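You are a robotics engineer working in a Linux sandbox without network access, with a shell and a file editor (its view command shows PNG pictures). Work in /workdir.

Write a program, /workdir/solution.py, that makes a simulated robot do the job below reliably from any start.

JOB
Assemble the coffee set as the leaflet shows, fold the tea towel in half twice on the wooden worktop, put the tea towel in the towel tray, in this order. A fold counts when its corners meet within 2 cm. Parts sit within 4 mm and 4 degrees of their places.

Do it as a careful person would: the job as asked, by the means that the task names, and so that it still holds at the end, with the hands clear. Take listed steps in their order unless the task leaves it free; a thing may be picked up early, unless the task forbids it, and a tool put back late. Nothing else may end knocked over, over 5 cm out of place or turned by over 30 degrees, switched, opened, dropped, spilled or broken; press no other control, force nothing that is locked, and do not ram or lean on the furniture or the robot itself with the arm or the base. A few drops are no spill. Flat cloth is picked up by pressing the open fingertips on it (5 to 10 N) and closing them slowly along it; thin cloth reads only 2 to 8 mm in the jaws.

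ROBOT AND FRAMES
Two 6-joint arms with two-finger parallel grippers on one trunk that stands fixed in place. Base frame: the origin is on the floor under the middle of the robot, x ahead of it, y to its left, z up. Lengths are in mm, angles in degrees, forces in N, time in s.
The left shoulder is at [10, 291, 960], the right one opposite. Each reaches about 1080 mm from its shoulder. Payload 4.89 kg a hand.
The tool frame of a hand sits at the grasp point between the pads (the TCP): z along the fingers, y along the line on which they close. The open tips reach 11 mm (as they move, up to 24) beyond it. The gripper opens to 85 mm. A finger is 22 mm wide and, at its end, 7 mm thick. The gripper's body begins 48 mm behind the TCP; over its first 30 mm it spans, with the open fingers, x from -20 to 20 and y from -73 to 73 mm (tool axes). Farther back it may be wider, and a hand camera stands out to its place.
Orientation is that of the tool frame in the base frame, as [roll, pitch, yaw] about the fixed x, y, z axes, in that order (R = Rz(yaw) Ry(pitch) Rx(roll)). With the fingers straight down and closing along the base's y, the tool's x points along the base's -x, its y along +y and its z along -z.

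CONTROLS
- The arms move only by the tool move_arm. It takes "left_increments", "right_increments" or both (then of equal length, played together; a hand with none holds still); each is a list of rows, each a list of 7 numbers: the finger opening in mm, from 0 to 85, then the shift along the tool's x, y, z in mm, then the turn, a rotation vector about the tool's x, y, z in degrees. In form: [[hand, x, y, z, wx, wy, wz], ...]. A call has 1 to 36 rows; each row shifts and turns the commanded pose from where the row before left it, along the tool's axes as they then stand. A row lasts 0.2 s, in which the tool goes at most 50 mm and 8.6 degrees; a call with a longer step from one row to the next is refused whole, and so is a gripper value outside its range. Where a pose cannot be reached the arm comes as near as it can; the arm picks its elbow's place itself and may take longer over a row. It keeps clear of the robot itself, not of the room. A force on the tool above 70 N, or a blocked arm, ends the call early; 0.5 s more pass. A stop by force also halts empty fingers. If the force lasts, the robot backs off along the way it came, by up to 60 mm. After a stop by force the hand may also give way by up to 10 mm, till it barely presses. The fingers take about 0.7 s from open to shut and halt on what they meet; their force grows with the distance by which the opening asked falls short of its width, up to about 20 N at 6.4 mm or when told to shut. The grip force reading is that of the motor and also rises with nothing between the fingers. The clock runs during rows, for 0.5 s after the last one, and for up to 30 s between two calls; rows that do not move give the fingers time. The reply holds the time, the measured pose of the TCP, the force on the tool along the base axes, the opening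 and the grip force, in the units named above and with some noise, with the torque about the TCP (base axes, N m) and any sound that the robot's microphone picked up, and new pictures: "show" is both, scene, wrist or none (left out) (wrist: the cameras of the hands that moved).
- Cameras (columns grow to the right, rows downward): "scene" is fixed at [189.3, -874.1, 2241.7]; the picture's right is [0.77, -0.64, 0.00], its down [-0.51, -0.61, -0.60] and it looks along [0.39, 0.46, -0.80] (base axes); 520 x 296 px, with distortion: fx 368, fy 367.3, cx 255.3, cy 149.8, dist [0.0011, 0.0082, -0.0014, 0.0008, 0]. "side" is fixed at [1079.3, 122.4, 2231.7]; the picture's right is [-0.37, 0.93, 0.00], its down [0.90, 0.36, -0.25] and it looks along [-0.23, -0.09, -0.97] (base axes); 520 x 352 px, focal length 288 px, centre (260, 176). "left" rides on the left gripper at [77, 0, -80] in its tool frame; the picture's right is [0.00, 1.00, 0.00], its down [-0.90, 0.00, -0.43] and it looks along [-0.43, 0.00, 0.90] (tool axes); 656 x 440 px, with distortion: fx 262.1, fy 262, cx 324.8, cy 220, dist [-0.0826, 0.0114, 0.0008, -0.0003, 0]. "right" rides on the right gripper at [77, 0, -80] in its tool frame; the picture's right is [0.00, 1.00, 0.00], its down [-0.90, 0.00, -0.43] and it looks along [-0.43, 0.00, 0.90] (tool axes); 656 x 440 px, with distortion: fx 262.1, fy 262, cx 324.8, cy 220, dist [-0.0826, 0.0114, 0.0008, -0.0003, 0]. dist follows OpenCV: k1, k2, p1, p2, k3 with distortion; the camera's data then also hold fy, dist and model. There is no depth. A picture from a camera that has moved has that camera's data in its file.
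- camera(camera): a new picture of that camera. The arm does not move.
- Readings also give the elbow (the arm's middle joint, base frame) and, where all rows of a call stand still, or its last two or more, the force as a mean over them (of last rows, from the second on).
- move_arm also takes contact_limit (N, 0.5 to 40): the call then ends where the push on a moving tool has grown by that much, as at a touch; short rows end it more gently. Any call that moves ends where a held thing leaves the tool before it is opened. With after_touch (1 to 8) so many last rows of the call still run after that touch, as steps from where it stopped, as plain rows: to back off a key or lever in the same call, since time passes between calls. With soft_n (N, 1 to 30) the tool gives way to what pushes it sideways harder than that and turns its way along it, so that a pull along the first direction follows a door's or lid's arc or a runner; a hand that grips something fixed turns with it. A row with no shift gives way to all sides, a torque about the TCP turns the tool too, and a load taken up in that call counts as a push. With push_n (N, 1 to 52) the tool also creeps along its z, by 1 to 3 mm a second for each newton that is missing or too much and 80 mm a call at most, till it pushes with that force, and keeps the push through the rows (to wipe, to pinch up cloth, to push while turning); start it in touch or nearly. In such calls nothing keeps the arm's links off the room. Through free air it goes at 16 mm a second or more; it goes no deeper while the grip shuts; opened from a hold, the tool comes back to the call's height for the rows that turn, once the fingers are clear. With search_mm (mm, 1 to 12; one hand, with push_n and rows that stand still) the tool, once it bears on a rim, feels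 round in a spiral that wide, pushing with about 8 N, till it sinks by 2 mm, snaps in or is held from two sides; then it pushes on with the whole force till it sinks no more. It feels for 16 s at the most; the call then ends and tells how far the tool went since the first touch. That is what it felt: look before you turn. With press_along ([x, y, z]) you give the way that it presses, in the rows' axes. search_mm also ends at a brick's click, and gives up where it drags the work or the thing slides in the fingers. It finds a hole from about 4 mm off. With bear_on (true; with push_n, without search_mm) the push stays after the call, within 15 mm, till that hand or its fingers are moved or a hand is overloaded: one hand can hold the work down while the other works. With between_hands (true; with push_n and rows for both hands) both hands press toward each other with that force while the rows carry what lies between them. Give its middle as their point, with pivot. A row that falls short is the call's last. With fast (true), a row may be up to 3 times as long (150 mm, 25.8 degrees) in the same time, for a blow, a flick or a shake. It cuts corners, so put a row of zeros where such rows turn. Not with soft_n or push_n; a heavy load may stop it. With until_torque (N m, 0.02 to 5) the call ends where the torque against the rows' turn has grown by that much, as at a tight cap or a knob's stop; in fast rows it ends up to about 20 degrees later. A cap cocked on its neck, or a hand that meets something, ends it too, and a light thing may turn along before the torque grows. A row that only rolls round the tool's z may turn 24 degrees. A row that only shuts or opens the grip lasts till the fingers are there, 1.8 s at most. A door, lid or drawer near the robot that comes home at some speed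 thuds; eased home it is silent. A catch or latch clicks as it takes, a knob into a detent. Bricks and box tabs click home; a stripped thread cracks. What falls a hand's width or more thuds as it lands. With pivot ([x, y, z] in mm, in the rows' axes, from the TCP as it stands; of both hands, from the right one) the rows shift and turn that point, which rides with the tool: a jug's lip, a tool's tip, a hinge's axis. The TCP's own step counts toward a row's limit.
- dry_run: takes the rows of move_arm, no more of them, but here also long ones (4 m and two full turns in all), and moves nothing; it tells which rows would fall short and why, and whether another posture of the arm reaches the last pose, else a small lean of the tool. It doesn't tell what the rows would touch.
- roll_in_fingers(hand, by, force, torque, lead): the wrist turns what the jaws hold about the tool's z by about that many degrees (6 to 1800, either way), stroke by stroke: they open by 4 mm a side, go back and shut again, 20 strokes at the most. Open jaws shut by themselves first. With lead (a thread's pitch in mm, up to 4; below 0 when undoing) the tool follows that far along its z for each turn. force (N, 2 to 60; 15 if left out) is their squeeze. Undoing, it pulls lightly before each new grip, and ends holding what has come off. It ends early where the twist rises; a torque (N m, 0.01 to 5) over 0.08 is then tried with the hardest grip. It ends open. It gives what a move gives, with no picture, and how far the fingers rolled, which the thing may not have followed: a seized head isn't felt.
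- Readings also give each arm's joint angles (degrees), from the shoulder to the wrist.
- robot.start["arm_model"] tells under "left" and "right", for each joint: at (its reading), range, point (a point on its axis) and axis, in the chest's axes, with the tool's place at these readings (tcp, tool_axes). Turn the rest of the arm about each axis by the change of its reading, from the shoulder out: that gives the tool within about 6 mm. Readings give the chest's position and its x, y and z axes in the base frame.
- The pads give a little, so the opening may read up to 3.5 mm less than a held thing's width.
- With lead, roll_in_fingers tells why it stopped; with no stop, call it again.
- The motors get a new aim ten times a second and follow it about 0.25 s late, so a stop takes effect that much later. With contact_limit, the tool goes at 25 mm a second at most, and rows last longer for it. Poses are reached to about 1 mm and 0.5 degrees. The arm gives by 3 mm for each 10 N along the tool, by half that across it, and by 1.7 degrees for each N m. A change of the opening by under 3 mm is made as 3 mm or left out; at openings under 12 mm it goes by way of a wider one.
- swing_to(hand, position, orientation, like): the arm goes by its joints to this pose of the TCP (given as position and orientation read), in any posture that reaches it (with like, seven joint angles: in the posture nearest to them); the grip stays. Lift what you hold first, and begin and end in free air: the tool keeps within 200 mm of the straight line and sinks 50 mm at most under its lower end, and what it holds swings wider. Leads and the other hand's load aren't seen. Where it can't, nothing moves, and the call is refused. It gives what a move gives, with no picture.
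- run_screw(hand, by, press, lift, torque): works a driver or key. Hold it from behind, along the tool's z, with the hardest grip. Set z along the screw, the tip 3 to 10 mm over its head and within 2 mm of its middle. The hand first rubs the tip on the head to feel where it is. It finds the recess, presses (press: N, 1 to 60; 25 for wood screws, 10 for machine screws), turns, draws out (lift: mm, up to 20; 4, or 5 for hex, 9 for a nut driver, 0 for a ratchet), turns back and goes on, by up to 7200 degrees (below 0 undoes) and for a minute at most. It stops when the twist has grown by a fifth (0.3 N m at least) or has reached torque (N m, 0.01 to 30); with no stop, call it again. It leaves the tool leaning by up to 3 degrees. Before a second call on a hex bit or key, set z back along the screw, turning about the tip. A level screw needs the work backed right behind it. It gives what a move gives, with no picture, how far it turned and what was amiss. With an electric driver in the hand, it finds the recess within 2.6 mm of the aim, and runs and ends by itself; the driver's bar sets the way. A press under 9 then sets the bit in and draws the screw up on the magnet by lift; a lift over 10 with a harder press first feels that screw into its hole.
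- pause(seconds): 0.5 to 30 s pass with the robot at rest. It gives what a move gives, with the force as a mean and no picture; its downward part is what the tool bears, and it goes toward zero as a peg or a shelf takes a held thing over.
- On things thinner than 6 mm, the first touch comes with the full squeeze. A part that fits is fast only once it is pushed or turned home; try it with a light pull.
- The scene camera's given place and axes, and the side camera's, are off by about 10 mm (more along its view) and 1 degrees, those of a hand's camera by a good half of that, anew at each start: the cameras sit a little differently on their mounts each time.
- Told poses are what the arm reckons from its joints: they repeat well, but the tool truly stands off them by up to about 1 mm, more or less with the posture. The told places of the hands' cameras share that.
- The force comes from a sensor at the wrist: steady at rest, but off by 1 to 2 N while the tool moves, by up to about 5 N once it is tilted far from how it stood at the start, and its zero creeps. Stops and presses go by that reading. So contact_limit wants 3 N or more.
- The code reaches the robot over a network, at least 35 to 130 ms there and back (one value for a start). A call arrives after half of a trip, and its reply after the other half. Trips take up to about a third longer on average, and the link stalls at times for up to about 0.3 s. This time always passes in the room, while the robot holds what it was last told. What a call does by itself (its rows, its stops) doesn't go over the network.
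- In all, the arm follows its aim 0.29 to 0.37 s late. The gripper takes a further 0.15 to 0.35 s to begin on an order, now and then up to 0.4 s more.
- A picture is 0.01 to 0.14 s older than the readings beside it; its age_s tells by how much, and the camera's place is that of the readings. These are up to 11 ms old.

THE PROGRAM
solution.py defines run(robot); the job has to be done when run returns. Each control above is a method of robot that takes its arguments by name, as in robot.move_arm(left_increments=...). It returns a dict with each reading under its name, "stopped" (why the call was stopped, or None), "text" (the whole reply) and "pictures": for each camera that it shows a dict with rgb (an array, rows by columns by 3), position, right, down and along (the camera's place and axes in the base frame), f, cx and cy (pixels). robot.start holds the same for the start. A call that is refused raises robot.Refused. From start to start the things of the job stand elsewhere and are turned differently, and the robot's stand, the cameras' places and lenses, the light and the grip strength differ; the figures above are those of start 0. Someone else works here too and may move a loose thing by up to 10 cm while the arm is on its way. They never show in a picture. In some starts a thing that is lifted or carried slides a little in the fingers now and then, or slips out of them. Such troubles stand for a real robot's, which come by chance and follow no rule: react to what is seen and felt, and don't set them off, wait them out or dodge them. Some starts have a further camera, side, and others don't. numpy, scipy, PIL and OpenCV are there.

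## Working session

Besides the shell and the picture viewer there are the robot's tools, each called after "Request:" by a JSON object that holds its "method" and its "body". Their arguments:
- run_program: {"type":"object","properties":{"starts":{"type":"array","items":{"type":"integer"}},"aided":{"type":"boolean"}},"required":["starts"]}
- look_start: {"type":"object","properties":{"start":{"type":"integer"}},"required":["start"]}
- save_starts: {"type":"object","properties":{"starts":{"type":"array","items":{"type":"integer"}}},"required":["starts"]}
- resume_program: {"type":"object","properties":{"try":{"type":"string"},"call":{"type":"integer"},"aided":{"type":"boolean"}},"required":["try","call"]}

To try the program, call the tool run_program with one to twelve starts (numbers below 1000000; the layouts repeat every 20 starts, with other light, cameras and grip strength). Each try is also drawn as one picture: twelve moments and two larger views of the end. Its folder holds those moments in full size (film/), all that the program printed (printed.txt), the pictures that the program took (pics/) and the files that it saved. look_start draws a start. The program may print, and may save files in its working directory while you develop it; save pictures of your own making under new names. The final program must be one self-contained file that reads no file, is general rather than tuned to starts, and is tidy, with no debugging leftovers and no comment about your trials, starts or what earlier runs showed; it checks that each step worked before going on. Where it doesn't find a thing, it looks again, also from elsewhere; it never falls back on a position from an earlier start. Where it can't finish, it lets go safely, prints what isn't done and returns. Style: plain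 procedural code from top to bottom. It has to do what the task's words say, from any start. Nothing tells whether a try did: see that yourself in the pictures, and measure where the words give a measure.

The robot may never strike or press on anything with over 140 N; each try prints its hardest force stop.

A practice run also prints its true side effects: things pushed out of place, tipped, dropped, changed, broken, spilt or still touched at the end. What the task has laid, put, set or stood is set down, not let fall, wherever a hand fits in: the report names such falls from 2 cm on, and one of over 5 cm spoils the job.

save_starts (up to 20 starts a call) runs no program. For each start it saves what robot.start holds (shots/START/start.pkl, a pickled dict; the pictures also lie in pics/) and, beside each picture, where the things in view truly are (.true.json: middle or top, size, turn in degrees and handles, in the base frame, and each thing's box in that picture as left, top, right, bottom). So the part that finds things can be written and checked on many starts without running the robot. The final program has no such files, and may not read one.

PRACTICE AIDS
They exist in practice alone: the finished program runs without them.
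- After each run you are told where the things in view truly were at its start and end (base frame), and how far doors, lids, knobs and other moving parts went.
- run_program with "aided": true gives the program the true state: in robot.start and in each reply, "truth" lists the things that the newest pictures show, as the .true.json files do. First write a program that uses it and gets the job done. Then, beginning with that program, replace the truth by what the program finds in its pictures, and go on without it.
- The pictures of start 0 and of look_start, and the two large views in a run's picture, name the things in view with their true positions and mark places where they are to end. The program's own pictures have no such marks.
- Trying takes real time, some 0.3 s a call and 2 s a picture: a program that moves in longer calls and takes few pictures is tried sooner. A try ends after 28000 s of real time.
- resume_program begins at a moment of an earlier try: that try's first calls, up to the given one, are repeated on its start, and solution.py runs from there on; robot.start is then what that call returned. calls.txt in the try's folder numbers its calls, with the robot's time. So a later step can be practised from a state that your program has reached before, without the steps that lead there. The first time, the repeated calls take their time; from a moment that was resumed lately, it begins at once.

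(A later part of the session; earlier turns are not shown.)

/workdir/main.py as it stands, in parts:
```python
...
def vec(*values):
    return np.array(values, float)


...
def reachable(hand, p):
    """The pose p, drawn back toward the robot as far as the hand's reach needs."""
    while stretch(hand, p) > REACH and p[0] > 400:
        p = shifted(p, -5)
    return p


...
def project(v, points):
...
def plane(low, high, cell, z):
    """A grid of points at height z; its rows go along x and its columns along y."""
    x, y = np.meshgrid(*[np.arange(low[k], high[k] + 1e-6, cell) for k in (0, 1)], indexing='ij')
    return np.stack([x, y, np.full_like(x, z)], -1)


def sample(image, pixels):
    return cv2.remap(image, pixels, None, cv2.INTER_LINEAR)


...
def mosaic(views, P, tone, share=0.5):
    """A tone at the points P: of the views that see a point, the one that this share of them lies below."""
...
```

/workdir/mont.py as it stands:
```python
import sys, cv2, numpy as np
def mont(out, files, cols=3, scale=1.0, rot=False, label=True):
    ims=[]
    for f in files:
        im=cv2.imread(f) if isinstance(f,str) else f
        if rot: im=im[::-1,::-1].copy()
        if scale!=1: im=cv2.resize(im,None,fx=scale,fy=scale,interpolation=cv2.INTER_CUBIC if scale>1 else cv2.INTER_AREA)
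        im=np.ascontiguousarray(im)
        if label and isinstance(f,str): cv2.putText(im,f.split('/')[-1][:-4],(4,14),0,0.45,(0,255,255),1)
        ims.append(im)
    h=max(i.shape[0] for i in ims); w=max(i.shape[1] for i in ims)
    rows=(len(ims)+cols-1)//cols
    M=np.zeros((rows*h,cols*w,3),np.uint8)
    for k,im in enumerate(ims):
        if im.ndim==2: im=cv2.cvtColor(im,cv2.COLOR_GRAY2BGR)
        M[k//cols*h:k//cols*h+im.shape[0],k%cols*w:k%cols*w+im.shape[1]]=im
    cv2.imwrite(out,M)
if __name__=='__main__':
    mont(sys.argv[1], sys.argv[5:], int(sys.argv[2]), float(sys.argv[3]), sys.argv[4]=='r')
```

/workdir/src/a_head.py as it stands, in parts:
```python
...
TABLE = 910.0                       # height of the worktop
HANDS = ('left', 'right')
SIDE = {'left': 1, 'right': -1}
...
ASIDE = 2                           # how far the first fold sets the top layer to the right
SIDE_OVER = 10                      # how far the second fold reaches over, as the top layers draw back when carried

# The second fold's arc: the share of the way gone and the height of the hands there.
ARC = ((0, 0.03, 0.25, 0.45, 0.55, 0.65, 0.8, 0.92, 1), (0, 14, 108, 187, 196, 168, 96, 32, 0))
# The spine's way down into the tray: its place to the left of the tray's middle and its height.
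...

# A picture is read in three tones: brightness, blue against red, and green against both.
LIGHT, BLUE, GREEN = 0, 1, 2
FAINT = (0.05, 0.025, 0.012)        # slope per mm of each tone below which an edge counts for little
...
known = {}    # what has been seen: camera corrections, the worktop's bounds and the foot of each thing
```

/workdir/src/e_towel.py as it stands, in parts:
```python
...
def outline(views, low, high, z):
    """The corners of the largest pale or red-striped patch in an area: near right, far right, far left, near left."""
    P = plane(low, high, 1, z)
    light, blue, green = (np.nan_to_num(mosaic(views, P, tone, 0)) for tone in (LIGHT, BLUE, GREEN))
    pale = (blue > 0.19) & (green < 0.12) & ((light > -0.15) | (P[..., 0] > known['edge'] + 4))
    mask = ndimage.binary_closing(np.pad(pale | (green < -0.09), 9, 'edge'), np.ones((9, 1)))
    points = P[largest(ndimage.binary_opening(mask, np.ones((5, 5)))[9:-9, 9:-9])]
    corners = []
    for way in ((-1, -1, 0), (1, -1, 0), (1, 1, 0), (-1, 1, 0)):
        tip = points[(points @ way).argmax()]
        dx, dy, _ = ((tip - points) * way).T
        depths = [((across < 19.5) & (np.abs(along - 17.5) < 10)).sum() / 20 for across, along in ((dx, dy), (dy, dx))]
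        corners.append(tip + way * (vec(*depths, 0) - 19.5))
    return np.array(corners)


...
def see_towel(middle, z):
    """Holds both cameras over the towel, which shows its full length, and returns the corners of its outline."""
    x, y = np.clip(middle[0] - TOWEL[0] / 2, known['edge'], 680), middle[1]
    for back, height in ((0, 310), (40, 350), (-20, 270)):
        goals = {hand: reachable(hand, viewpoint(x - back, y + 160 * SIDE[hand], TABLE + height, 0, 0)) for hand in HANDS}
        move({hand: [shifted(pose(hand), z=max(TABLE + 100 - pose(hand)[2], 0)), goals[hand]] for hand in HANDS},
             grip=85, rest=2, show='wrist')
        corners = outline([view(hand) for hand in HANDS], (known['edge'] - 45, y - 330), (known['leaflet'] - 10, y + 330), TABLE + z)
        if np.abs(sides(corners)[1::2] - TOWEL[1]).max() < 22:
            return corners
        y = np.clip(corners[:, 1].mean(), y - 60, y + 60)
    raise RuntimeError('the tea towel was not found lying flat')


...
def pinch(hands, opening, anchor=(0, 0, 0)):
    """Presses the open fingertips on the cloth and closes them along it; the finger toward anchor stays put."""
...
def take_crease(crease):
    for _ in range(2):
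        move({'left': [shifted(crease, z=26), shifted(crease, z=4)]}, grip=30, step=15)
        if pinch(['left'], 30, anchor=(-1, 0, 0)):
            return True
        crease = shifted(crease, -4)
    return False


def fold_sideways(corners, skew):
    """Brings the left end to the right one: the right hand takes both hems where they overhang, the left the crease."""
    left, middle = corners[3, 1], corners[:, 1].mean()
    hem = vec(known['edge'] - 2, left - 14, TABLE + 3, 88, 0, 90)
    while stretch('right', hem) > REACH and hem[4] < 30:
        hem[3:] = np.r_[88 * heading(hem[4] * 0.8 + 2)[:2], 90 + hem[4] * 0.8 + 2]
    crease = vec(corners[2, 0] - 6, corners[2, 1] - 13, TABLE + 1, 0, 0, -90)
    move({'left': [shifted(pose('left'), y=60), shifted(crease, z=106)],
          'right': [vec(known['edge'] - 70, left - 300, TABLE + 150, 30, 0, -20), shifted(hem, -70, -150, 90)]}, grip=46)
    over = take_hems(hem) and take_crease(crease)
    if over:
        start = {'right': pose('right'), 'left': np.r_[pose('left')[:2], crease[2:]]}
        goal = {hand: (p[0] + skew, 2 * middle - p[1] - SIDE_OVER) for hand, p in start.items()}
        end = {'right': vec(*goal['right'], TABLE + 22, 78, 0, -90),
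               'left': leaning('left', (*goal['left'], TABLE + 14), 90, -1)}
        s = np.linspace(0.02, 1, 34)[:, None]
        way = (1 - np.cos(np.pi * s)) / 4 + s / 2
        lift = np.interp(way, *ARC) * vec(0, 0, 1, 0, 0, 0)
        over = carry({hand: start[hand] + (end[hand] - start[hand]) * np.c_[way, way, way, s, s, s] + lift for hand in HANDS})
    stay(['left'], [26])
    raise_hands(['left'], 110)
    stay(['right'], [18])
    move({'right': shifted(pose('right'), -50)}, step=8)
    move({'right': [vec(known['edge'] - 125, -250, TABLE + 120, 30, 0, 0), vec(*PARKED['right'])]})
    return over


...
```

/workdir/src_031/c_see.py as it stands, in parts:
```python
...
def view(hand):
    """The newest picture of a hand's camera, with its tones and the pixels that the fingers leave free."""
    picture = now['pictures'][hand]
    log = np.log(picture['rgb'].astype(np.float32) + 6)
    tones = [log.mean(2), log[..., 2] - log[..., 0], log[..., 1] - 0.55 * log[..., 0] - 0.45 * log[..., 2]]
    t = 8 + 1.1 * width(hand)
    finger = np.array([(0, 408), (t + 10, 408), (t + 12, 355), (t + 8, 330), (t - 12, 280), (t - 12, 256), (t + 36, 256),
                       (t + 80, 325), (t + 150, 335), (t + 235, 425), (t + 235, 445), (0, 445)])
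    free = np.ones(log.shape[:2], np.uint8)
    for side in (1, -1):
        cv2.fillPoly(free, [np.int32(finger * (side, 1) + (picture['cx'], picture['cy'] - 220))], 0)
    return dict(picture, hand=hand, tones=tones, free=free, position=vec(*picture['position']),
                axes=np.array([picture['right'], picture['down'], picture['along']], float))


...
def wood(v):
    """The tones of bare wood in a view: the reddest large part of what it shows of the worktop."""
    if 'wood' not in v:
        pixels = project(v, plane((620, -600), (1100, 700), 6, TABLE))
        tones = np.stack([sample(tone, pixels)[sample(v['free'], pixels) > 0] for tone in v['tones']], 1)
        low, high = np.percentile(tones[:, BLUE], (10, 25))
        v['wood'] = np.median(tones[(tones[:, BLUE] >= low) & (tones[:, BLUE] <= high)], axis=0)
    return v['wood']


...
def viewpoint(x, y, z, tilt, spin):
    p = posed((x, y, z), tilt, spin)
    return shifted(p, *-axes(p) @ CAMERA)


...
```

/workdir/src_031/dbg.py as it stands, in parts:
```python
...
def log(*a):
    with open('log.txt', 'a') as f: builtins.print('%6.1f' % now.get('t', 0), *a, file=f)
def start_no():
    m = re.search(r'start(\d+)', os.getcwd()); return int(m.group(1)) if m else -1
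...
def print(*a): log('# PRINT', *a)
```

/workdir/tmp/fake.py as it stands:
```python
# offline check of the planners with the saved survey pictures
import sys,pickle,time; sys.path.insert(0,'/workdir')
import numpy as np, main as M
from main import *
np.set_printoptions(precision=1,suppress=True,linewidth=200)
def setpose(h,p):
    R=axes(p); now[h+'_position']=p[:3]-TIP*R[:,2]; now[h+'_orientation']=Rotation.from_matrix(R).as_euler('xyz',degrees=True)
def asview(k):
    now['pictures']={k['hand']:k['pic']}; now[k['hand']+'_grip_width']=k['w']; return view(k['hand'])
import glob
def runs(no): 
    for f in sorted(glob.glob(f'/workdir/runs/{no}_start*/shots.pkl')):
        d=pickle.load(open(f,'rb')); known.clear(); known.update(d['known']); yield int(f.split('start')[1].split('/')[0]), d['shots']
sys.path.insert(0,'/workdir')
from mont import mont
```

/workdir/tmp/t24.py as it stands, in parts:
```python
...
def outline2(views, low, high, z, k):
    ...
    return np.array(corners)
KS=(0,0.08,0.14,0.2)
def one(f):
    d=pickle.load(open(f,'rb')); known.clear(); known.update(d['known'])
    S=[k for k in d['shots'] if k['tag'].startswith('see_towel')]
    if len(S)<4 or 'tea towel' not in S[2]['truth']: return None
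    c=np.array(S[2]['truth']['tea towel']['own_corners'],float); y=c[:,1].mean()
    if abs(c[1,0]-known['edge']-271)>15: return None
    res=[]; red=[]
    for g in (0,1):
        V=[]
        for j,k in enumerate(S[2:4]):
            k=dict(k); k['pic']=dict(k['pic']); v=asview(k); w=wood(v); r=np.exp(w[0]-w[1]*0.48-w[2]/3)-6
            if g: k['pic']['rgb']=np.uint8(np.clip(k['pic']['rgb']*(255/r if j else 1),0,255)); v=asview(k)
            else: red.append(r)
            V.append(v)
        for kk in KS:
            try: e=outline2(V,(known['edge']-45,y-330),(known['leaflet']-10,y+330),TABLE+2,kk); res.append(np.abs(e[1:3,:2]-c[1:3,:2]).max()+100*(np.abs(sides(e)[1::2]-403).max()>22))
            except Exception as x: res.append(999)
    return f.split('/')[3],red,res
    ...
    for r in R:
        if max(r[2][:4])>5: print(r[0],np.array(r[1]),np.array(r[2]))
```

```bash
cd /workdir; python3 - <<'E'
def sub(f,a,b):
    s=open(f).read(); assert a in s,(f,a); open(f,'w').write(s.replace(a,b))
sub('src/a_head.py','''# A picture is read in three tones: brightness, blue against red, and green against both.
LIGHT, BLUE, GREEN = 0, 1, 2''','''# A picture is read in four tones: brightness, blue against red, green against both, and the blue tone less what
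# overexposure adds to it.
LIGHT, BLUE, GREEN, PALE = 0, 1, 2, 3''')
sub('src/c_see.py','''0.45 * log[..., 2]]
''','''0.45 * log[..., 2]]
    tones.append(tones[BLUE] - np.float32(np.interp(picture['rgb'][..., 0], (244, 252), (0, 0.14))))
''')
sub('src/c_see.py',"        v['wood'] = np.median(tones[(tones[:, BLUE] >= low) & (tones[:, BLUE] <= high)], axis=0)\n",
"        v['wood'] = np.median(tones[(tones[:, BLUE] >= low) & (tones[:, BLUE] <= high)], axis=0)\n        v['wood'][PALE] = v['wood'][BLUE]\n")
sub('src/e_towel.py',"for tone in (LIGHT, BLUE, GREEN))","for tone in (LIGHT, PALE, GREEN))")
sub('src/e_towel.py','''    for back, height in ((0, 310), (40, 350), (-20, 270)):
        goals = {hand: reachable(hand, viewpoint(x - back, y + 160 * SIDE[hand], TABLE + height, 0, 0)) for hand in HANDS}''',
'''    for back, aside, height in ((0, 160, 310), (40, 200, 350), (-20, 135, 290)):
        goals = {hand: reachable(hand, viewpoint(x - back, y + aside * SIDE[hand], TABLE + height, 0, 0)) for hand in HANDS}''')
sub('src/e_towel.py',"grip=30, step=15)\n        if pinch(['left'], 30,","grip=24, step=15)\n        if pinch(['left'], 24,")
sub('src/e_towel.py',"crease = vec(corners[2, 0] - 6,","crease = vec(corners[2, 0] - 2,")
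sub('src/e_towel.py',"2 * middle - p[1] - SIDE_OVER)","2 * middle - p[1] - SIDE_OVER[hand])")
sub('src/a_head.py',"SIDE_OVER = 10                      # how far the second fold reaches over, as the top layers draw back when carried\n",
"\n# How far each hand reaches over in the second fold, as the top layer draws back when the towel is carried.\nSIDE_OVER = {'left': 6, 'right': 12}")
sub('src/a_head.py',"(0, 14, 108, 187, 196, 168, 96, 32, 0))","(0, 14, 107, 184, 193, 166, 95, 31, 0))")
E
sed -n 35,52p src/a_head.py
cat > tmp/var.py <<'E'

def assemble(): pass
V = start_no()//20 % 2
if V: SIDE_OVER = {'left': 12, 'right': 12}
E
./mk.sh src/dbg.py src/dbg2.py tmp/var.py; sed -i 's/pinch \\\[left\\\] 30 ->/pinch \\[left\\] (?:30|24|22) ->/' tmp/tab.py; grep -n "pinch" tmp/tab.py
cd tmp; python3 - <<'E'
s=open('t24.py').read()
s=s.replace("e=outline2(V,(known['edge']-45,y-330),(known['leaflet']-10,y+330),TABLE+2,kk)","e=outline(V,(known['edge']-45,y-330),(known['leaflet']-10,y+330),TABLE+2)").replace("KS=(0,0.08,0.14,0.2)","KS=(0,)").replace("r[2][:4]","r[2][:1]")
open('t25.py','w').write(s)
E
python3 t25.py
```

```text
TOWEL = (301.0, 403.0)              # the open towel, front to back and side to side
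TRAY = (250.0, 300.0)               # the tray's rim, side to side and front to back
THINNEST = 0.7                      # the jaws read more than this with cloth in them
OVERHANG = 30                       # how far the near hem is drawn over the front edge
TAKEN_UP = 43                       # the cloth that the pinch and the crease take up in the first fold
ASIDE = 2                           # how far the first fold sets the top layer to the right

# How far each hand reaches over in the second fold, as the top layer draws back when the towel is carried.
SIDE_OVER = {'left': 6, 'right': 12}
# The second fold's arc: the share of the way gone and the height of the hands there.
ARC = ((0, 0.03, 0.25, 0.45, 0.55, 0.65, 0.8, 0.92, 1), (0, 14, 107, 184, 193, 166, 95, 31, 0))
# The spine's way down into the tray: its place to the left of the tray's middle and its height.
TRAY_WAY = ((-140, 130), (-55, 130), (35, 80), (78, 22))

# A picture is read in four tones: brightness, blue against red, green against both, and the blue tone less what
# overexposure adds to it.
LIGHT, BLUE, GREEN, PALE = 0, 1, 2, 3
FAINT = (0.05, 0.025, 0.012)        # slope per mm of each tone below which an edge counts for little
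986 main.py
13:    w=re.findall(r'pinch \[left\] (?:30|24|22) -> \w+ cpu \S+ \[([\d.]+)',L); h=re.findall(r'take_hems -> \w+ cpu \S+ ([\d.]+)',L)
93 wood red percentiles [117.1 141.2 166.7 202.4 210.3 248.2]
median [1.9 2.4]
>5 [0 1]
>100 [0 1]
```

Request:
{"method": "run_program", "body": {"starts": [840,842,846,880,882,886,860,862,866,900,902,906], "aided": true}}

```text
start 840: the program ran to its end; ended at 172 s after 55 calls; force stops 0; side effects: none; picture: runs/041_start840/film.png
truly, at the start (base frame, mm): serving board middle [790.0, -372.0, 916.0], turned -84.0 degrees; tasting glass middle [705.0, -215.0, 945.0], turned 51.0 degrees; filter saucer middle [912.0, -424.0, 919.0], turned -157.0 degrees; filter chamber middle [664.0, -522.0, 936.0], turned 176.0 degrees; filter press middle [765.0, -549.0, 930.0], turned -149.0 degrees; filter lid middle [666.0, -414.0, 923.0], turned 2.0 degrees; milk pot middle [814.0, -162.0, 932.0], turned -63.0 degrees; tea towel middle [883.0, 91.0, 911.0], its own corners [[720.0, -110.0, 911.0], [1021.0, -120.0, 911.0], [1039.0, 283.0, 911.0], [738.0, 292.0, 911.0]], 100% lying open; wooden worktop top [890.0, -9.0, 910.0], turned -90.0 degrees; towel tray top [823.0, 460.0, 914.0], turned -91.0 degrees
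truly, at the end (base frame, mm): serving board middle [790.0, -372.0, 916.0], turned -84.0 degrees; tasting glass middle [705.0, -215.0, 945.0], turned 51.0 degrees; filter saucer middle [912.0, -424.0, 919.0], turned -157.0 degrees; filter chamber middle [664.0, -522.0, 936.0], turned 176.0 degrees; filter press middle [765.0, -549.0, 930.0], turned -149.0 degrees; filter lid middle [666.0, -414.0, 923.0], turned 2.0 degrees; milk pot middle [814.0, -162.0, 932.0], turned -63.0 degrees; tea towel middle [792.0, 459.0, 918.0], its own corners [[721.0, 358.0, 915.0], [723.0, 360.0, 925.0], [721.0, 358.0, 927.0], [720.0, 370.0, 932.0]], 26% lying open; wooden worktop top [890.0, -9.0, 910.0], turned -90.0 degrees; towel tray top [823.0, 460.0, 914.0], turned -91.0 degrees
truly, parts that move: top sink unit drawer slides from 0 (shut) to 475 (open) mm: 0 at the start, 0 to 0 on the way, 0 at the end; second sink unit drawer slides from 0 (shut) to 475 (open) mm: 0 at the start, 0 to 0 on the way, 0 at the end; third sink unit drawer slides from 0 (shut) to 475 (open) mm: 0 at the start, 0 to 0 on the way, 0 at the end; tap lever turns from 0 (shut) to 40 (open) degrees: 0 at the start, 0 to 0 on the way, 0 at the end

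start 842: the program ran to its end; ended at 172 s after 56 calls; force stops 0; side effects: none; picture: runs/041_start842/film.png
truly, at the start (base frame, mm): serving board middle [737.0, -395.0, 916.0], turned -85.0 degrees; tasting glass middle [905.0, -456.0, 945.0], turned 89.0 degrees; filter saucer middle [837.0, -570.0, 919.0], turned -160.0 degrees; filter chamber middle [891.0, -311.0, 936.0], turned -90.0 degrees; filter press middle [638.0, -535.0, 930.0], turned -180.0 degrees; filter lid middle [624.0, -246.0, 923.0], turned 11.0 degrees; milk pot middle [862.0, -215.0, 932.0], turned -155.0 degrees; tea towel middle [817.0, 44.0, 911.0], its own corners [[659.0, -161.0, 911.0], [961.0, -163.0, 911.0], [968.0, 240.0, 911.0], [667.0, 241.0, 911.0]], 100% lying open; wooden worktop top [890.0, -59.0, 910.0], turned -90.0 degrees; towel tray top [803.0, 401.0, 914.0], turned -89.0 degrees
truly, at the end (base frame, mm): serving board middle [737.0, -395.0, 916.0], turned -85.0 degrees; tasting glass middle [905.0, -456.0, 945.0], turned 89.0 degrees; filter saucer middle [837.0, -570.0, 919.0], turned -160.0 degrees; filter chamber middle [891.0, -311.0, 936.0], turned -90.0 degrees; filter press middle [638.0, -535.0, 930.0], turned -180.0 degrees; filter lid middle [624.0, -246.0, 923.0], turned 11.0 degrees; milk pot middle [862.0, -215.0, 932.0], turned -155.0 degrees; tea towel middle [780.0, 392.0, 918.0], its own corners [[711.0, 287.0, 915.0], [719.0, 289.0, 927.0], [715.0, 290.0, 929.0], [712.0, 305.0, 932.0]], 27% lying open; wooden worktop top [890.0, -59.0, 910.0], turned -90.0 degrees; towel tray top [803.0, 401.0, 914.0], turned -89.0 degrees; towel tray middle [803.0, 401.0, 925.0], turned -89.0 degrees
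truly, parts that move: top sink unit drawer slides from 0 (shut) to 475 (open) mm: 0 at the start, 0 to 0 on the way, 0 at the end; tap spout turns from 0 (shut) to 60 (open) degrees: 0 at the start, 0 to 0 on the way, 0 at the end; second sink unit drawer slides from 0 (shut) to 475 (open) mm: 0 at the start, 0 to 0 on the way, 0 at the end; third sink unit drawer slides from 0 (shut) to 475 (open) mm: 0 at the start, 0 to 0 on the way, 0 at the end

start 846: the program ran to its end; ended at 174 s after 54 calls; force stops 0; side effects: none; picture: runs/041_start846/film.png
truly, at the start (base frame, mm): serving board middle [795.0, -364.0, 916.0], turned -99.0 degrees; tasting glass middle [906.0, -289.0, 945.0], turned -164.0 degrees; filter saucer middle [816.0, -512.0, 919.0], turned 9.0 degrees; filter chamber middle [808.0, -159.0, 936.0], turned 131.0 degrees; filter press middle [692.0, -501.0, 931.0], turned 27.0 degrees; filter lid middle [898.0, -374.0, 923.0], turned -174.0 degrees; milk pot middle [658.0, -427.0, 932.0], turned -5.0 degrees; tea towel middle [870.0, 101.0, 911.0], its own corners [[712.0, -104.0, 911.0], [1013.0, -107.0, 911.0], [1022.0, 296.0, 911.0], [721.0, 298.0, 911.0]], 100% lying open; wooden worktop top [890.0, -9.0, 910.0], turned -90.0 degrees; towel tray top [762.0, 459.0, 914.0], turned -91.0 degrees
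truly, at the end (base frame, mm): serving board middle [795.0, -364.0, 916.0], turned -99.0 degrees; tasting glass middle [906.0, -289.0, 945.0], turned -164.0 degrees; filter saucer middle [816.0, -512.0, 919.0], turned 9.0 degrees; filter chamber middle [808.0, -159.0, 936.0], turned 131.0 degrees; filter press middle [692.0, -501.0, 931.0], turned 27.0 degrees; filter lid middle [898.0, -374.0, 923.0], turned -174.0 degrees; milk pot middle [658.0, -427.0, 932.0], turned -5.0 degrees; tea towel middle [734.0, 452.0, 918.0], its own corners [[669.0, 345.0, 915.0], [673.0, 351.0, 927.0], [666.0, 350.0, 928.0], [665.0, 364.0, 933.0]], 27% lying open; wooden worktop top [890.0, -9.0, 910.0], turned -90.0 degrees; towel tray top [762.0, 459.0, 914.0], turned -91.0 degrees; towel tray middle [762.0, 459.0, 925.0], turned -91.0 degrees
truly, parts that move: top sink unit drawer slides from 0 (shut) to 475 (open) mm: 0 at the start, 0 to 0 on the way, 0 at the end; second sink unit drawer slides from 0 (shut) to 475 (open) mm: 0 at the start, 0 to 0 on the way, 0 at the end; third sink unit drawer slides from 0 (shut) to 475 (open) mm: 0 at the start, 0 to 0 on the way, 0 at the end

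start 880: the program ran to its end; ended at 165 s after 54 calls; force stops 0; side effects: none; picture: runs/041_start880/film.png
truly, at the start (base frame, mm): serving board middle [790.0, -372.0, 916.0], turned -84.0 degrees; tasting glass middle [705.0, -215.0, 945.0], turned 51.0 degrees; filter saucer middle [912.0, -424.0, 919.0], turned -157.0 degrees; filter chamber middle [664.0, -522.0, 936.0], turned 176.0 degrees; filter press middle [765.0, -549.0, 930.0], turned -149.0 degrees; filter lid middle [666.0, -414.0, 923.0], turned 2.0 degrees; milk pot middle [814.0, -162.0, 932.0], turned -63.0 degrees; tea towel middle [883.0, 91.0, 911.0], its own corners [[720.0, -110.0, 911.0], [1021.0, -120.0, 911.0], [1039.0, 283.0, 911.0], [738.0, 292.0, 911.0]], 100% lying open; wooden worktop top [890.0, -9.0, 910.0], turned -90.0 degrees; towel tray top [823.0, 460.0, 914.0], turned -91.0 degrees
truly, at the end (base frame, mm): serving board middle [790.0, -372.0, 916.0], turned -84.0 degrees; tasting glass middle [705.0, -215.0, 945.0], turned 51.0 degrees; filter saucer middle [912.0, -424.0, 919.0], turned -157.0 degrees; filter chamber middle [664.0, -522.0, 936.0], turned 176.0 degrees; filter press middle [765.0, -549.0, 930.0], turned -149.0 degrees; filter lid middle [666.0, -414.0, 923.0], turned 2.0 degrees; milk pot middle [814.0, -162.0, 932.0], turned -63.0 degrees; tea towel middle [790.0, 460.0, 919.0], its own corners [[713.0, 362.0, 915.0], [715.0, 363.0, 925.0], [716.0, 360.0, 926.0], [721.0, 374.0, 929.0]], 27% lying open; wooden worktop top [890.0, -9.0, 910.0], turned -90.0 degrees; towel tray top [823.0, 460.0, 914.0], turned -91.0 degrees
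truly, parts that move: top sink unit drawer slides from 0 (shut) to 475 (open) mm: 0 at the start, 0 to 0 on the way, 0 at the end; second sink unit drawer slides from 0 (shut) to 475 (open) mm: 0 at the start, 0 to 0 on the way, 0 at the end; third sink unit drawer slides from 0 (shut) to 475 (open) mm: 0 at the start, 0 to 0 on the way, 0 at the end; tap lever turns from 0 (shut) to 40 (open) degrees: 0 at the start, 0 to 0 on the way, 0 at the end; tap spout turns from 0 (shut) to 60 (open) degrees: 0 at the start, 0 to 0 on the way, 0 at the end

start 882: the program ran to its end; ended at 173 s after 59 calls; force stops 0; side effects: none; picture: runs/041_start882/film.png
truly, at the start (base frame, mm): serving board middle [737.0, -395.0, 916.0], turned -85.0 degrees; tasting glass middle [905.0, -456.0, 945.0], turned 89.0 degrees; filter saucer middle [837.0, -570.0, 919.0], turned -160.0 degrees; filter chamber middle [891.0, -311.0, 936.0], turned -90.0 degrees; filter press middle [638.0, -535.0, 930.0], turned -180.0 degrees; filter lid middle [624.0, -246.0, 923.0], turned 11.0 degrees; milk pot middle [862.0, -215.0, 932.0], turned -155.0 degrees; tea towel middle [817.0, 44.0, 911.0], its own corners [[659.0, -161.0, 911.0], [961.0, -163.0, 911.0], [968.0, 240.0, 911.0], [667.0, 241.0, 911.0]], 100% lying open; wooden worktop top [890.0, -59.0, 910.0], turned -90.0 degrees; towel tray top [803.0, 401.0, 914.0], turned -89.0 degrees
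truly, at the end (base frame, mm): serving board middle [737.0, -395.0, 916.0], turned -85.0 degrees; tasting glass middle [905.0, -456.0, 945.0], turned 89.0 degrees; filter saucer middle [837.0, -570.0, 919.0], turned -160.0 degrees; filter chamber middle [891.0, -311.0, 936.0], turned -90.0 degrees; filter press middle [638.0, -535.0, 930.0], turned -180.0 degrees; filter lid middle [624.0, -246.0, 923.0], turned 11.0 degrees; milk pot middle [862.0, -215.0, 932.0], turned -155.0 degrees; tea towel middle [788.0, 398.0, 918.0], its own corners [[725.0, 293.0, 915.0], [729.0, 297.0, 926.0], [730.0, 291.0, 927.0], [729.0, 303.0, 932.0]], 27% lying open; wooden worktop top [890.0, -59.0, 910.0], turned -90.0 degrees; towel tray top [803.0, 401.0, 914.0], turned -89.0 degrees; towel tray middle [803.0, 401.0, 925.0], turned -89.0 degrees
truly, parts that move: top sink unit drawer slides from 0 (shut) to 475 (open) mm: 0 at the start, 0 to 0 on the way, 0 at the end; tap spout turns from 0 (shut) to 60 (open) degrees: 0 at the start, 0 to 0 on the way, 0 at the end; second sink unit drawer slides from 0 (shut) to 475 (open) mm: 0 at the start, 0 to 0 on the way, 0 at the end; third sink unit drawer slides from 0 (shut) to 475 (open) mm: 0 at the start, 0 to 0 on the way, 0 at the end

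start 886: the program ran to its end; ended at 168 s after 55 calls; force stops 0; side effects: none; picture: runs/041_start886/film.png
truly, at the start (base frame, mm): serving board middle [795.0, -364.0, 916.0], turned -99.0 degrees; tasting glass middle [906.0, -289.0, 945.0], turned -164.0 degrees; filter saucer middle [816.0, -512.0, 919.0], turned 9.0 degrees; filter chamber middle [808.0, -159.0, 936.0], turned 131.0 degrees; filter press middle [692.0, -501.0, 931.0], turned 27.0 degrees; filter lid middle [898.0, -374.0, 923.0], turned -174.0 degrees; milk pot middle [658.0, -427.0, 932.0], turned -5.0 degrees; tea towel middle [870.0, 101.0, 911.0], its own corners [[712.0, -104.0, 911.0], [1013.0, -107.0, 911.0], [1022.0, 296.0, 911.0], [721.0, 298.0, 911.0]], 100% lying open; wooden worktop top [890.0, -9.0, 910.0], turned -90.0 degrees; towel tray top [762.0, 459.0, 914.0], turned -91.0 degrees
truly, at the end (base frame, mm): serving board middle [795.0, -364.0, 916.0], turned -99.0 degrees; tasting glass middle [906.0, -289.0, 945.0], turned -164.0 degrees; filter saucer middle [816.0, -512.0, 919.0], turned 9.0 degrees; filter chamber middle [808.0, -159.0, 936.0], turned 131.0 degrees; filter press middle [692.0, -501.0, 931.0], turned 27.0 degrees; filter lid middle [898.0, -374.0, 923.0], turned -174.0 degrees; milk pot middle [658.0, -427.0, 932.0], turned -5.0 degrees; tea towel middle [730.0, 458.0, 918.0], its own corners [[658.0, 354.0, 915.0], [663.0, 357.0, 926.0], [664.0, 356.0, 928.0], [661.0, 370.0, 930.0]], 27% lying open; wooden worktop top [890.0, -9.0, 910.0], turned -90.0 degrees; towel tray top [762.0, 459.0, 914.0], turned -91.0 degrees; towel tray middle [762.0, 459.0, 925.0], turned -91.0 degrees
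truly, parts that move: top sink unit drawer slides from 0 (shut) to 475 (open) mm: 0 at the start, 0 to 0 on the way, 0 at the end; second sink unit drawer slides from 0 (shut) to 475 (open) mm: 0 at the start, 0 to 0 on the way, 0 at the end; third sink unit drawer slides from 0 (shut) to 475 (open) mm: 0 at the start, 0 to 0 on the way, 0 at the end

start 860: the program ran to its end; ended at 176 s after 54 calls; force stops 0; side effects: none; picture: runs/041_start860/film.png
truly, at the start (base frame, mm): serving board middle [790.0, -372.0, 916.0], turned -84.0 degrees; tasting glass middle [705.0, -215.0, 945.0], turned 51.0 degrees; filter saucer middle [912.0, -424.0, 919.0], turned -157.0 degrees; filter chamber middle [664.0, -522.0, 936.0], turned 176.0 degrees; filter press middle [765.0, -549.0, 930.0], turned -149.0 degrees; filter lid middle [666.0, -414.0, 923.0], turned 2.0 degrees; milk pot middle [814.0, -162.0, 932.0], turned -63.0 degrees; tea towel middle [883.0, 91.0, 911.0], its own corners [[720.0, -110.0, 911.0], [1021.0, -120.0, 911.0], [1039.0, 283.0, 911.0], [738.0, 292.0, 911.0]], 100% lying open; wooden worktop top [890.0, -9.0, 910.0], turned -90.0 degrees; towel tray top [823.0, 460.0, 914.0], turned -91.0 degrees
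truly, at the end (base frame, mm): serving board middle [790.0, -372.0, 916.0], turned -84.0 degrees; tasting glass middle [705.0, -215.0, 945.0], turned 51.0 degrees; filter saucer middle [912.0, -424.0, 919.0], turned -157.0 degrees; filter chamber middle [664.0, -522.0, 936.0], turned 176.0 degrees; filter press middle [765.0, -549.0, 930.0], turned -149.0 degrees; filter lid middle [666.0, -414.0, 923.0], turned 2.0 degrees; milk pot middle [814.0, -162.0, 932.0], turned -63.0 degrees; tea towel middle [791.0, 461.0, 918.0], its own corners [[720.0, 359.0, 915.0], [724.0, 364.0, 926.0], [720.0, 362.0, 928.0], [720.0, 370.0, 933.0]], 26% lying open; wooden worktop top [890.0, -9.0, 910.0], turned -90.0 degrees; towel tray top [823.0, 460.0, 914.0], turned -91.0 degrees
truly, parts that move: top sink unit drawer slides from 0 (shut) to 475 (open) mm: 0 at the start, 0 to 0 on the way, 0 at the end; second sink unit drawer slides from 0 (shut) to 475 (open) mm: 0 at the start, 0 to 0 on the way, 0 at the end; third sink unit drawer slides from 0 (shut) to 475 (open) mm: 0 at the start, 0 to 0 on the way, 0 at the end; tap lever turns from 0 (shut) to 40 (open) degrees: 0 at the start, 0 to 0 on the way, 0 at the end; tap spout turns from 0 (shut) to 60 (open) degrees: 0 at the start, 0 to 0 on the way, 0 at the end

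start 862: the program ran to its end; ended at 169 s after 55 calls; force stops 0; side effects: none; picture: runs/041_start862/film.png
truly, at the start (base frame, mm): serving board middle [737.0, -395.0, 916.0], turned -85.0 degrees; tasting glass middle [905.0, -456.0, 945.0], turned 89.0 degrees; filter saucer middle [837.0, -570.0, 919.0], turned -160.0 degrees; filter chamber middle [891.0, -311.0, 936.0], turned -90.0 degrees; filter press middle [638.0, -535.0, 930.0], turned -180.0 degrees; filter lid middle [624.0, -246.0, 923.0], turned 11.0 degrees; milk pot middle [862.0, -215.0, 932.0], turned -155.0 degrees; tea towel middle [817.0, 44.0, 911.0], its own corners [[659.0, -161.0, 911.0], [961.0, -163.0, 911.0], [968.0, 240.0, 911.0], [667.0, 241.0, 911.0]], 100% lying open; wooden worktop top [890.0, -59.0, 910.0], turned -90.0 degrees; towel tray top [803.0, 401.0, 914.0], turned -89.0 degrees
truly, at the end (base frame, mm): serving board middle [737.0, -395.0, 916.0], turned -85.0 degrees; tasting glass middle [905.0, -456.0, 945.0], turned 89.0 degrees; filter saucer middle [837.0, -570.0, 919.0], turned -160.0 degrees; filter chamber middle [891.0, -311.0, 936.0], turned -90.0 degrees; filter press middle [638.0, -535.0, 930.0], turned -180.0 degrees; filter lid middle [624.0, -246.0, 923.0], turned 11.0 degrees; milk pot middle [862.0, -215.0, 932.0], turned -155.0 degrees; tea towel middle [773.0, 389.0, 918.0], its own corners [[708.0, 288.0, 915.0], [711.0, 292.0, 925.0], [718.0, 279.0, 935.0], [710.0, 293.0, 931.0]], 27% lying open; wooden worktop top [890.0, -59.0, 910.0], turned -90.0 degrees; towel tray top [803.0, 401.0, 914.0], turned -89.0 degrees; towel tray middle [803.0, 401.0, 925.0], turned -89.0 degrees
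truly, parts that move: top sink unit drawer slides from 0 (shut) to 475 (open) mm: 0 at the start, 0 to 0 on the way, 0 at the end; tap spout turns from 0 (shut) to 60 (open) degrees: 0 at the start, 0 to 0 on the way, 0 at the end; second sink unit drawer slides from 0 (shut) to 475 (open) mm: 0 at the start, 0 to 0 on the way, 0 at the end; third sink unit drawer slides from 0 (shut) to 475 (open) mm: 0 at the start, 0 to 0 on the way, 0 at the end

start 866: the program ran to its end; ended at 169 s after 54 calls; force stops 0; side effects: none; picture: runs/041_start866/film.png
truly, at the start (base frame, mm): serving board middle [795.0, -364.0, 916.0], turned -99.0 degrees; tasting glass middle [906.0, -289.0, 945.0], turned -164.0 degrees; filter saucer middle [816.0, -512.0, 919.0], turned 9.0 degrees; filter chamber middle [808.0, -159.0, 936.0], turned 131.0 degrees; filter press middle [692.0, -501.0, 931.0], turned 27.0 degrees; filter lid middle [898.0, -374.0, 923.0], turned -174.0 degrees; milk pot middle [658.0, -427.0, 932.0], turned -5.0 degrees; tea towel middle [870.0, 101.0, 911.0], its own corners [[712.0, -104.0, 911.0], [1013.0, -107.0, 911.0], [1022.0, 296.0, 911.0], [721.0, 298.0, 911.0]], 100% lying open; wooden worktop top [890.0, -9.0, 910.0], turned -90.0 degrees; towel tray top [762.0, 459.0, 914.0], turned -91.0 degrees
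truly, at the end (base frame, mm): serving board middle [795.0, -364.0, 916.0], turned -99.0 degrees; tasting glass middle [906.0, -289.0, 945.0], turned -164.0 degrees; filter saucer middle [816.0, -512.0, 919.0], turned 9.0 degrees; filter chamber middle [808.0, -159.0, 936.0], turned 131.0 degrees; filter press middle [692.0, -501.0, 931.0], turned 27.0 degrees; filter lid middle [898.0, -374.0, 923.0], turned -174.0 degrees; milk pot middle [658.0, -427.0, 932.0], turned -5.0 degrees; tea towel middle [738.0, 456.0, 918.0], its own corners [[663.0, 357.0, 915.0], [668.0, 362.0, 927.0], [663.0, 360.0, 929.0], [663.0, 371.0, 933.0]], 26% lying open; wooden worktop top [890.0, -9.0, 910.0], turned -90.0 degrees; towel tray top [762.0, 459.0, 914.0], turned -91.0 degrees; towel tray middle [762.0, 459.0, 925.0], turned -91.0 degrees
truly, parts that move: top sink unit drawer slides from 0 (shut) to 475 (open) mm: 0 at the start, 0 to 0 on the way, 0 at the end; second sink unit drawer slides from 0 (shut) to 475 (open) mm: 0 at the start, 0 to 0 on the way, 0 at the end; third sink unit drawer slides from 0 (shut) to 475 (open) mm: 0 at the start, 0 to 0 on the way, 0 at the end

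start 900: the program ran to its end; ended at 173 s after 54 calls; force stops 0; side effects: none; picture: runs/041_start900/film.png
truly, at the start (base frame, mm): serving board middle [790.0, -372.0, 916.0], turned -84.0 degrees; tasting glass middle [705.0, -215.0, 945.0], turned 51.0 degrees; filter saucer middle [912.0, -424.0, 919.0], turned -157.0 degrees; filter chamber middle [664.0, -522.0, 936.0], turned 176.0 degrees; filter press middle [765.0, -549.0, 930.0], turned -149.0 degrees; filter lid middle [666.0, -414.0, 923.0], turned 2.0 degrees; milk pot middle [814.0, -162.0, 932.0], turned -63.0 degrees; tea towel middle [883.0, 91.0, 911.0], its own corners [[720.0, -110.0, 911.0], [1021.0, -120.0, 911.0], [1039.0, 283.0, 911.0], [738.0, 292.0, 911.0]], 100% lying open; wooden worktop top [890.0, -9.0, 910.0], turned -90.0 degrees; towel tray top [823.0, 460.0, 914.0], turned -91.0 degrees
truly, at the end (base frame, mm): serving board middle [790.0, -372.0, 916.0], turned -84.0 degrees; tasting glass middle [705.0, -215.0, 945.0], turned 51.0 degrees; filter saucer middle [912.0, -424.0, 919.0], turned -157.0 degrees; filter chamber middle [664.0, -522.0, 936.0], turned 176.0 degrees; filter press middle [765.0, -549.0, 930.0], turned -149.0 degrees; filter lid middle [666.0, -414.0, 923.0], turned 2.0 degrees; milk pot middle [814.0, -162.0, 932.0], turned -63.0 degrees; tea towel middle [795.0, 463.0, 918.0], its own corners [[731.0, 363.0, 915.0], [729.0, 373.0, 921.0], [728.0, 352.0, 915.0], [726.0, 362.0, 926.0]], 27% lying open; wooden worktop top [890.0, -9.0, 910.0], turned -90.0 degrees; towel tray top [823.0, 460.0, 914.0], turned -91.0 degrees
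truly, parts that move: top sink unit drawer slides from 0 (shut) to 475 (open) mm: 0 at the start, 0 to 0 on the way, 0 at the end; second sink unit drawer slides from 0 (shut) to 475 (open) mm: 0 at the start, 0 to 0 on the way, 0 at the end; third sink unit drawer slides from 0 (shut) to 475 (open) mm: 0 at the start, 0 to 0 on the way, 0 at the end; tap lever turns from 0 (shut) to 40 (open) degrees: 0 at the start, 0 to 0 on the way, 0 at the end; tap spout turns from 0 (shut) to 60 (open) degrees: 0 at the start, 0 to 0 on the way, 0 at the end

start 902: the program ran to its end; ended at 173 s after 57 calls; force stops 0; side effects: none; picture: runs/041_start902/film.png
truly, at the start (base frame, mm): serving board middle [737.0, -395.0, 916.0], turned -85.0 degrees; tasting glass middle [905.0, -456.0, 945.0], turned 89.0 degrees; filter saucer middle [837.0, -570.0, 919.0], turned -160.0 degrees; filter chamber middle [891.0, -311.0, 936.0], turned -90.0 degrees; filter press middle [638.0, -535.0, 930.0], turned -180.0 degrees; filter lid middle [624.0, -246.0, 923.0], turned 11.0 degrees; milk pot middle [862.0, -215.0, 932.0], turned -155.0 degrees; tea towel middle [817.0, 44.0, 911.0], its own corners [[659.0, -161.0, 911.0], [961.0, -163.0, 911.0], [968.0, 240.0, 911.0], [667.0, 241.0, 911.0]], 100% lying open; wooden worktop top [890.0, -59.0, 910.0], turned -90.0 degrees; towel tray top [803.0, 401.0, 914.0], turned -89.0 degrees
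truly, at the end (base frame, mm): serving board middle [737.0, -395.0, 916.0], turned -85.0 degrees; tasting glass middle [905.0, -456.0, 945.0], turned 89.0 degrees; filter saucer middle [837.0, -570.0, 919.0], turned -160.0 degrees; filter chamber middle [891.0, -311.0, 936.0], turned -90.0 degrees; filter press middle [638.0, -535.0, 930.0], turned -180.0 degrees; filter lid middle [624.0, -246.0, 923.0], turned 11.0 degrees; milk pot middle [862.0, -215.0, 932.0], turned -155.0 degrees; tea towel middle [783.0, 399.0, 918.0], its own corners [[711.0, 297.0, 915.0], [711.0, 301.0, 926.0], [715.0, 298.0, 925.0], [717.0, 307.0, 928.0]], 27% lying open; wooden worktop top [890.0, -59.0, 910.0], turned -90.0 degrees; towel tray top [803.0, 401.0, 914.0], turned -89.0 degrees; towel tray middle [803.0, 401.0, 925.0], turned -89.0 degrees
truly, parts that move: top sink unit drawer slides from 0 (shut) to 475 (open) mm: 0 at the start, 0 to 0 on the way, 0 at the end; tap spout turns from 0 (shut) to 60 (open) degrees: 0 at the start, 0 to 0 on the way, 0 at the end; second sink unit drawer slides from 0 (shut) to 475 (open) mm: 0 at the start, 0 to 0 on the way, 0 at the end; third sink unit drawer slides from 0 (shut) to 475 (open) mm: 0 at the start, 0 to 0 on the way, 0 at the end

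start 906: the program ran to its end; ended at 169 s after 55 calls; force stops 0; side effects: none; picture: runs/041_start906/film.png
truly, at the start (base frame, mm): serving board middle [795.0, -364.0, 916.0], turned -99.0 degrees; tasting glass middle [906.0, -289.0, 945.0], turned -164.0 degrees; filter saucer middle [816.0, -512.0, 919.0], turned 9.0 degrees; filter chamber middle [808.0, -159.0, 936.0], turned 131.0 degrees; filter press middle [692.0, -501.0, 931.0], turned 27.0 degrees; filter lid middle [898.0, -374.0, 923.0], turned -174.0 degrees; milk pot middle [658.0, -427.0, 932.0], turned -5.0 degrees; tea towel middle [870.0, 101.0, 911.0], its own corners [[712.0, -104.0, 911.0], [1013.0, -107.0, 911.0], [1022.0, 296.0, 911.0], [721.0, 298.0, 911.0]], 100% lying open; wooden worktop top [890.0, -9.0, 910.0], turned -90.0 degrees; towel tray top [762.0, 459.0, 914.0], turned -91.0 degrees
truly, at the end (base frame, mm): serving board middle [795.0, -364.0, 916.0], turned -99.0 degrees; tasting glass middle [906.0, -289.0, 945.0], turned -164.0 degrees; filter saucer middle [816.0, -512.0, 919.0], turned 9.0 degrees; filter chamber middle [808.0, -159.0, 936.0], turned 131.0 degrees; filter press middle [692.0, -501.0, 931.0], turned 27.0 degrees; filter lid middle [898.0, -374.0, 923.0], turned -174.0 degrees; milk pot middle [658.0, -427.0, 932.0], turned -5.0 degrees; tea towel middle [730.0, 452.0, 918.0], its own corners [[657.0, 351.0, 915.0], [664.0, 356.0, 927.0], [663.0, 351.0, 928.0], [662.0, 364.0, 932.0]], 27% lying open; wooden worktop top [890.0, -9.0, 910.0], turned -90.0 degrees; towel tray top [762.0, 459.0, 914.0], turned -91.0 degrees; towel tray middle [762.0, 459.0, 925.0], turned -91.0 degrees
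truly, parts that move: top sink unit drawer slides from 0 (shut) to 475 (open) mm: 0 at the start, 0 to 0 on the way, 0 at the end; second sink unit drawer slides from 0 (shut) to 475 (open) mm: 0 at the start, 0 to 0 on the way, 0 at the end; third sink unit drawer slides from 0 (shut) to 475 (open) mm: 0 at the start, 0 to 0 on the way, 0 at the end
```

```bash
cd /workdir; python3 tmp/tab.py 041; grep -E "PRINT|crash|thick" runs/041_*/log.txt
```

```text
041 840 E575 sk+3/+3 f1 c0x-13 c3x-15 c23x-5 w 2.4 2.4 dc0(+2,-4) | ( -1, +3) ( -5, -1) ( +1, +1) M 6 | ( +2, +2) ( +0, +0) ( -1,+12) M12
041 842 E574 sk+1/+1 f1 c0x-13 c3x-12 c23x-5 w 3.1 2.4 dc0(+3,-8) | ( +0, +4) ( -5, +4) ( +1, +5) M 6 | ( +8, +2) ( +4, +3) ( +1,+18) M18
041 846 E574 sk+1/+2 f1 c0x-13 c3x-13 c23x-6 w 2.4 2.4 dc0(+4,-6) | ( -1, +4) ( -7, +2) ( -2, +5) M 7 | ( +4, +6) ( -3, +5) ( -4,+19) M19
041 860 E575 sk+5/+4 f1 c0x-14 c3x-15 c23x-5 w 2.4 2.4 dc0(+3,-4) | ( -3, +1) ( -6, -1) ( +0, +1) M 6 | ( +4, +5) ( +0, +3) ( +0,+11) M11
041 862 E574 sk-1/+0 f1 c0x-13 c3x-13 c23x-3 w 3.2 2.4 dc0(+3,+7) | ( -4, +3) ( -9, -6) ( -5,-11) M14 | ( +3, +4) (+10, -9) ( +2, +5) M16
041 866 E574 sk+1/+2 f1 c0x-12 c3x-14 c23x-3 w 2.4 2.4 dc0(+2,+1) | ( -3, +4) (-11, -4) (-11, +1) M12 | ( +5, +5) ( +0, +3) ( +0,+14) M14
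041 880 E574 sk+4/+5 f1 c0x-13 c3x-12 c23x-7 w 2.5 2.5 dc0(+6,-5) | ( -3, +2) ( -7,-10) ( -3, -3) M13 | ( +2, +1) ( +3, -2) ( +8,+12) M15
041 882 E575 sk+1/+1 f1 c0x-14 c3x-13 c23x-2 w 2.4 2.4 dc0(+5,-4) | ( -1, +5) ( -5, -5) ( -3, +0) M11 | 
041 886 E576 sk+3/+3 f1 c0x-15 c3x-13 c23x-3 w 2.0 2.4 dc0(+2,-2) | ( +0, +3) ( -1, -2) ( +5, +0) M 6 | ( +5, +3) ( +6, +2) ( +3,+16) M16
041 900 E574 sk+2/+2 f1 c0x-12 c3x-13 c23x-5 w 2.3 2.3 dc0(+2,+6) | ( -4, +3) ( -8,-11) ( -4,-10) M15 | ( -2,+10) ( -3,-11) ( -5, -1) M21
041 902 E574 sk+2/+3 f1 c0x-11 c3x-15 c23x-1 w 2.3 6.8 dc0(+1,+1) | ( -4, +5) ( -7, -3) ( -2, -1) M 9 | ( +0, +4) ( +4, +1) ( +6,+10) M12
041 906 E574 sk+3/+3 f1 c0x-12 c3x-14 c23x-7 w 2.1 2.3 dc0(+3,-5) | ( -5, +4) ( -4, -6) ( -7, -2) M10 | ( +7, +5) ( +6, +0) ( +5,+13) M14
[-2.4  3.4 -6.2 -3.6 -2.5 -1.2  3.5  4.3  2.5 -0.5  1.4 11.7]
[1.7 1.1 2.5 4.2 4.  4.8 2.8 2.3 3.9 4.9 3.8 5.5]
runs/041_start882/log.txt: 168.2 # PRINT Not done: put the tea towel in the tray (the tea towel was not found folded twice).
runs/041_start902/log.txt:  85.2 # thick 7.6
runs/041_start902/log.txt:  87.2 # thick 7.2
runs/041_start902/log.txt:  89.5 # thick 7.2
runs/041_start902/log.txt:  91.6 # thick 6.8
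```

```bash
cd /workdir/tmp; cat > t26.py <<'E'
from fake import *
import sys
ims=[]
for no,shots in runs(sys.argv[1]):
    if no!=int(sys.argv[2]): continue
    S=[k for k in shots if k['tag'].startswith('see_stack')][4:]
    for i in range(0,len(S),2):
        V=[asview(k) for k in S[i:i+2]]; c=np.array(S[i]['truth']['tea towel']['centre'],float)
        P=plane(c-190,c+190,1,TABLE+8)
        light, blue, green = (np.nan_to_num(mosaic(V, P, tone, 0)) for tone in (LIGHT, PALE, GREEN))
        pale = (blue > 0.19) & (green < 0.12) & ((light > -0.15) | (P[..., 0] > known['edge'] + 4))
        f=lambda a: cv2.cvtColor(np.uint8(np.clip(a,0,255)),cv2.COLOR_GRAY2BGR)
        for a in [sample(v['rgb'],project(v,P))[...,::-1] for v in V]+[f(pale*255+(green<-0.09)*120),f(green*600+100)]: ims.append(cv2.resize(a[::-1,::-1].copy(),None,fx=.8,fy=.8))
        print(no, outline(V,c-190,c+190,TABLE+8)[:,:2].round().tolist())
mont('m.png',ims,4)
E
python3 t26.py 041 882
```

```text
882 [[690.0, 294.0], [876.0, 296.0], [862.0, 506.0], [700.0, 496.0]]
882 [[693.0, 294.0], [875.0, 296.0], [862.0, 506.0], [699.0, 496.0]]
882 [[690.0, 296.0], [876.0, 295.0], [862.0, 507.0], [697.0, 496.0]]
```

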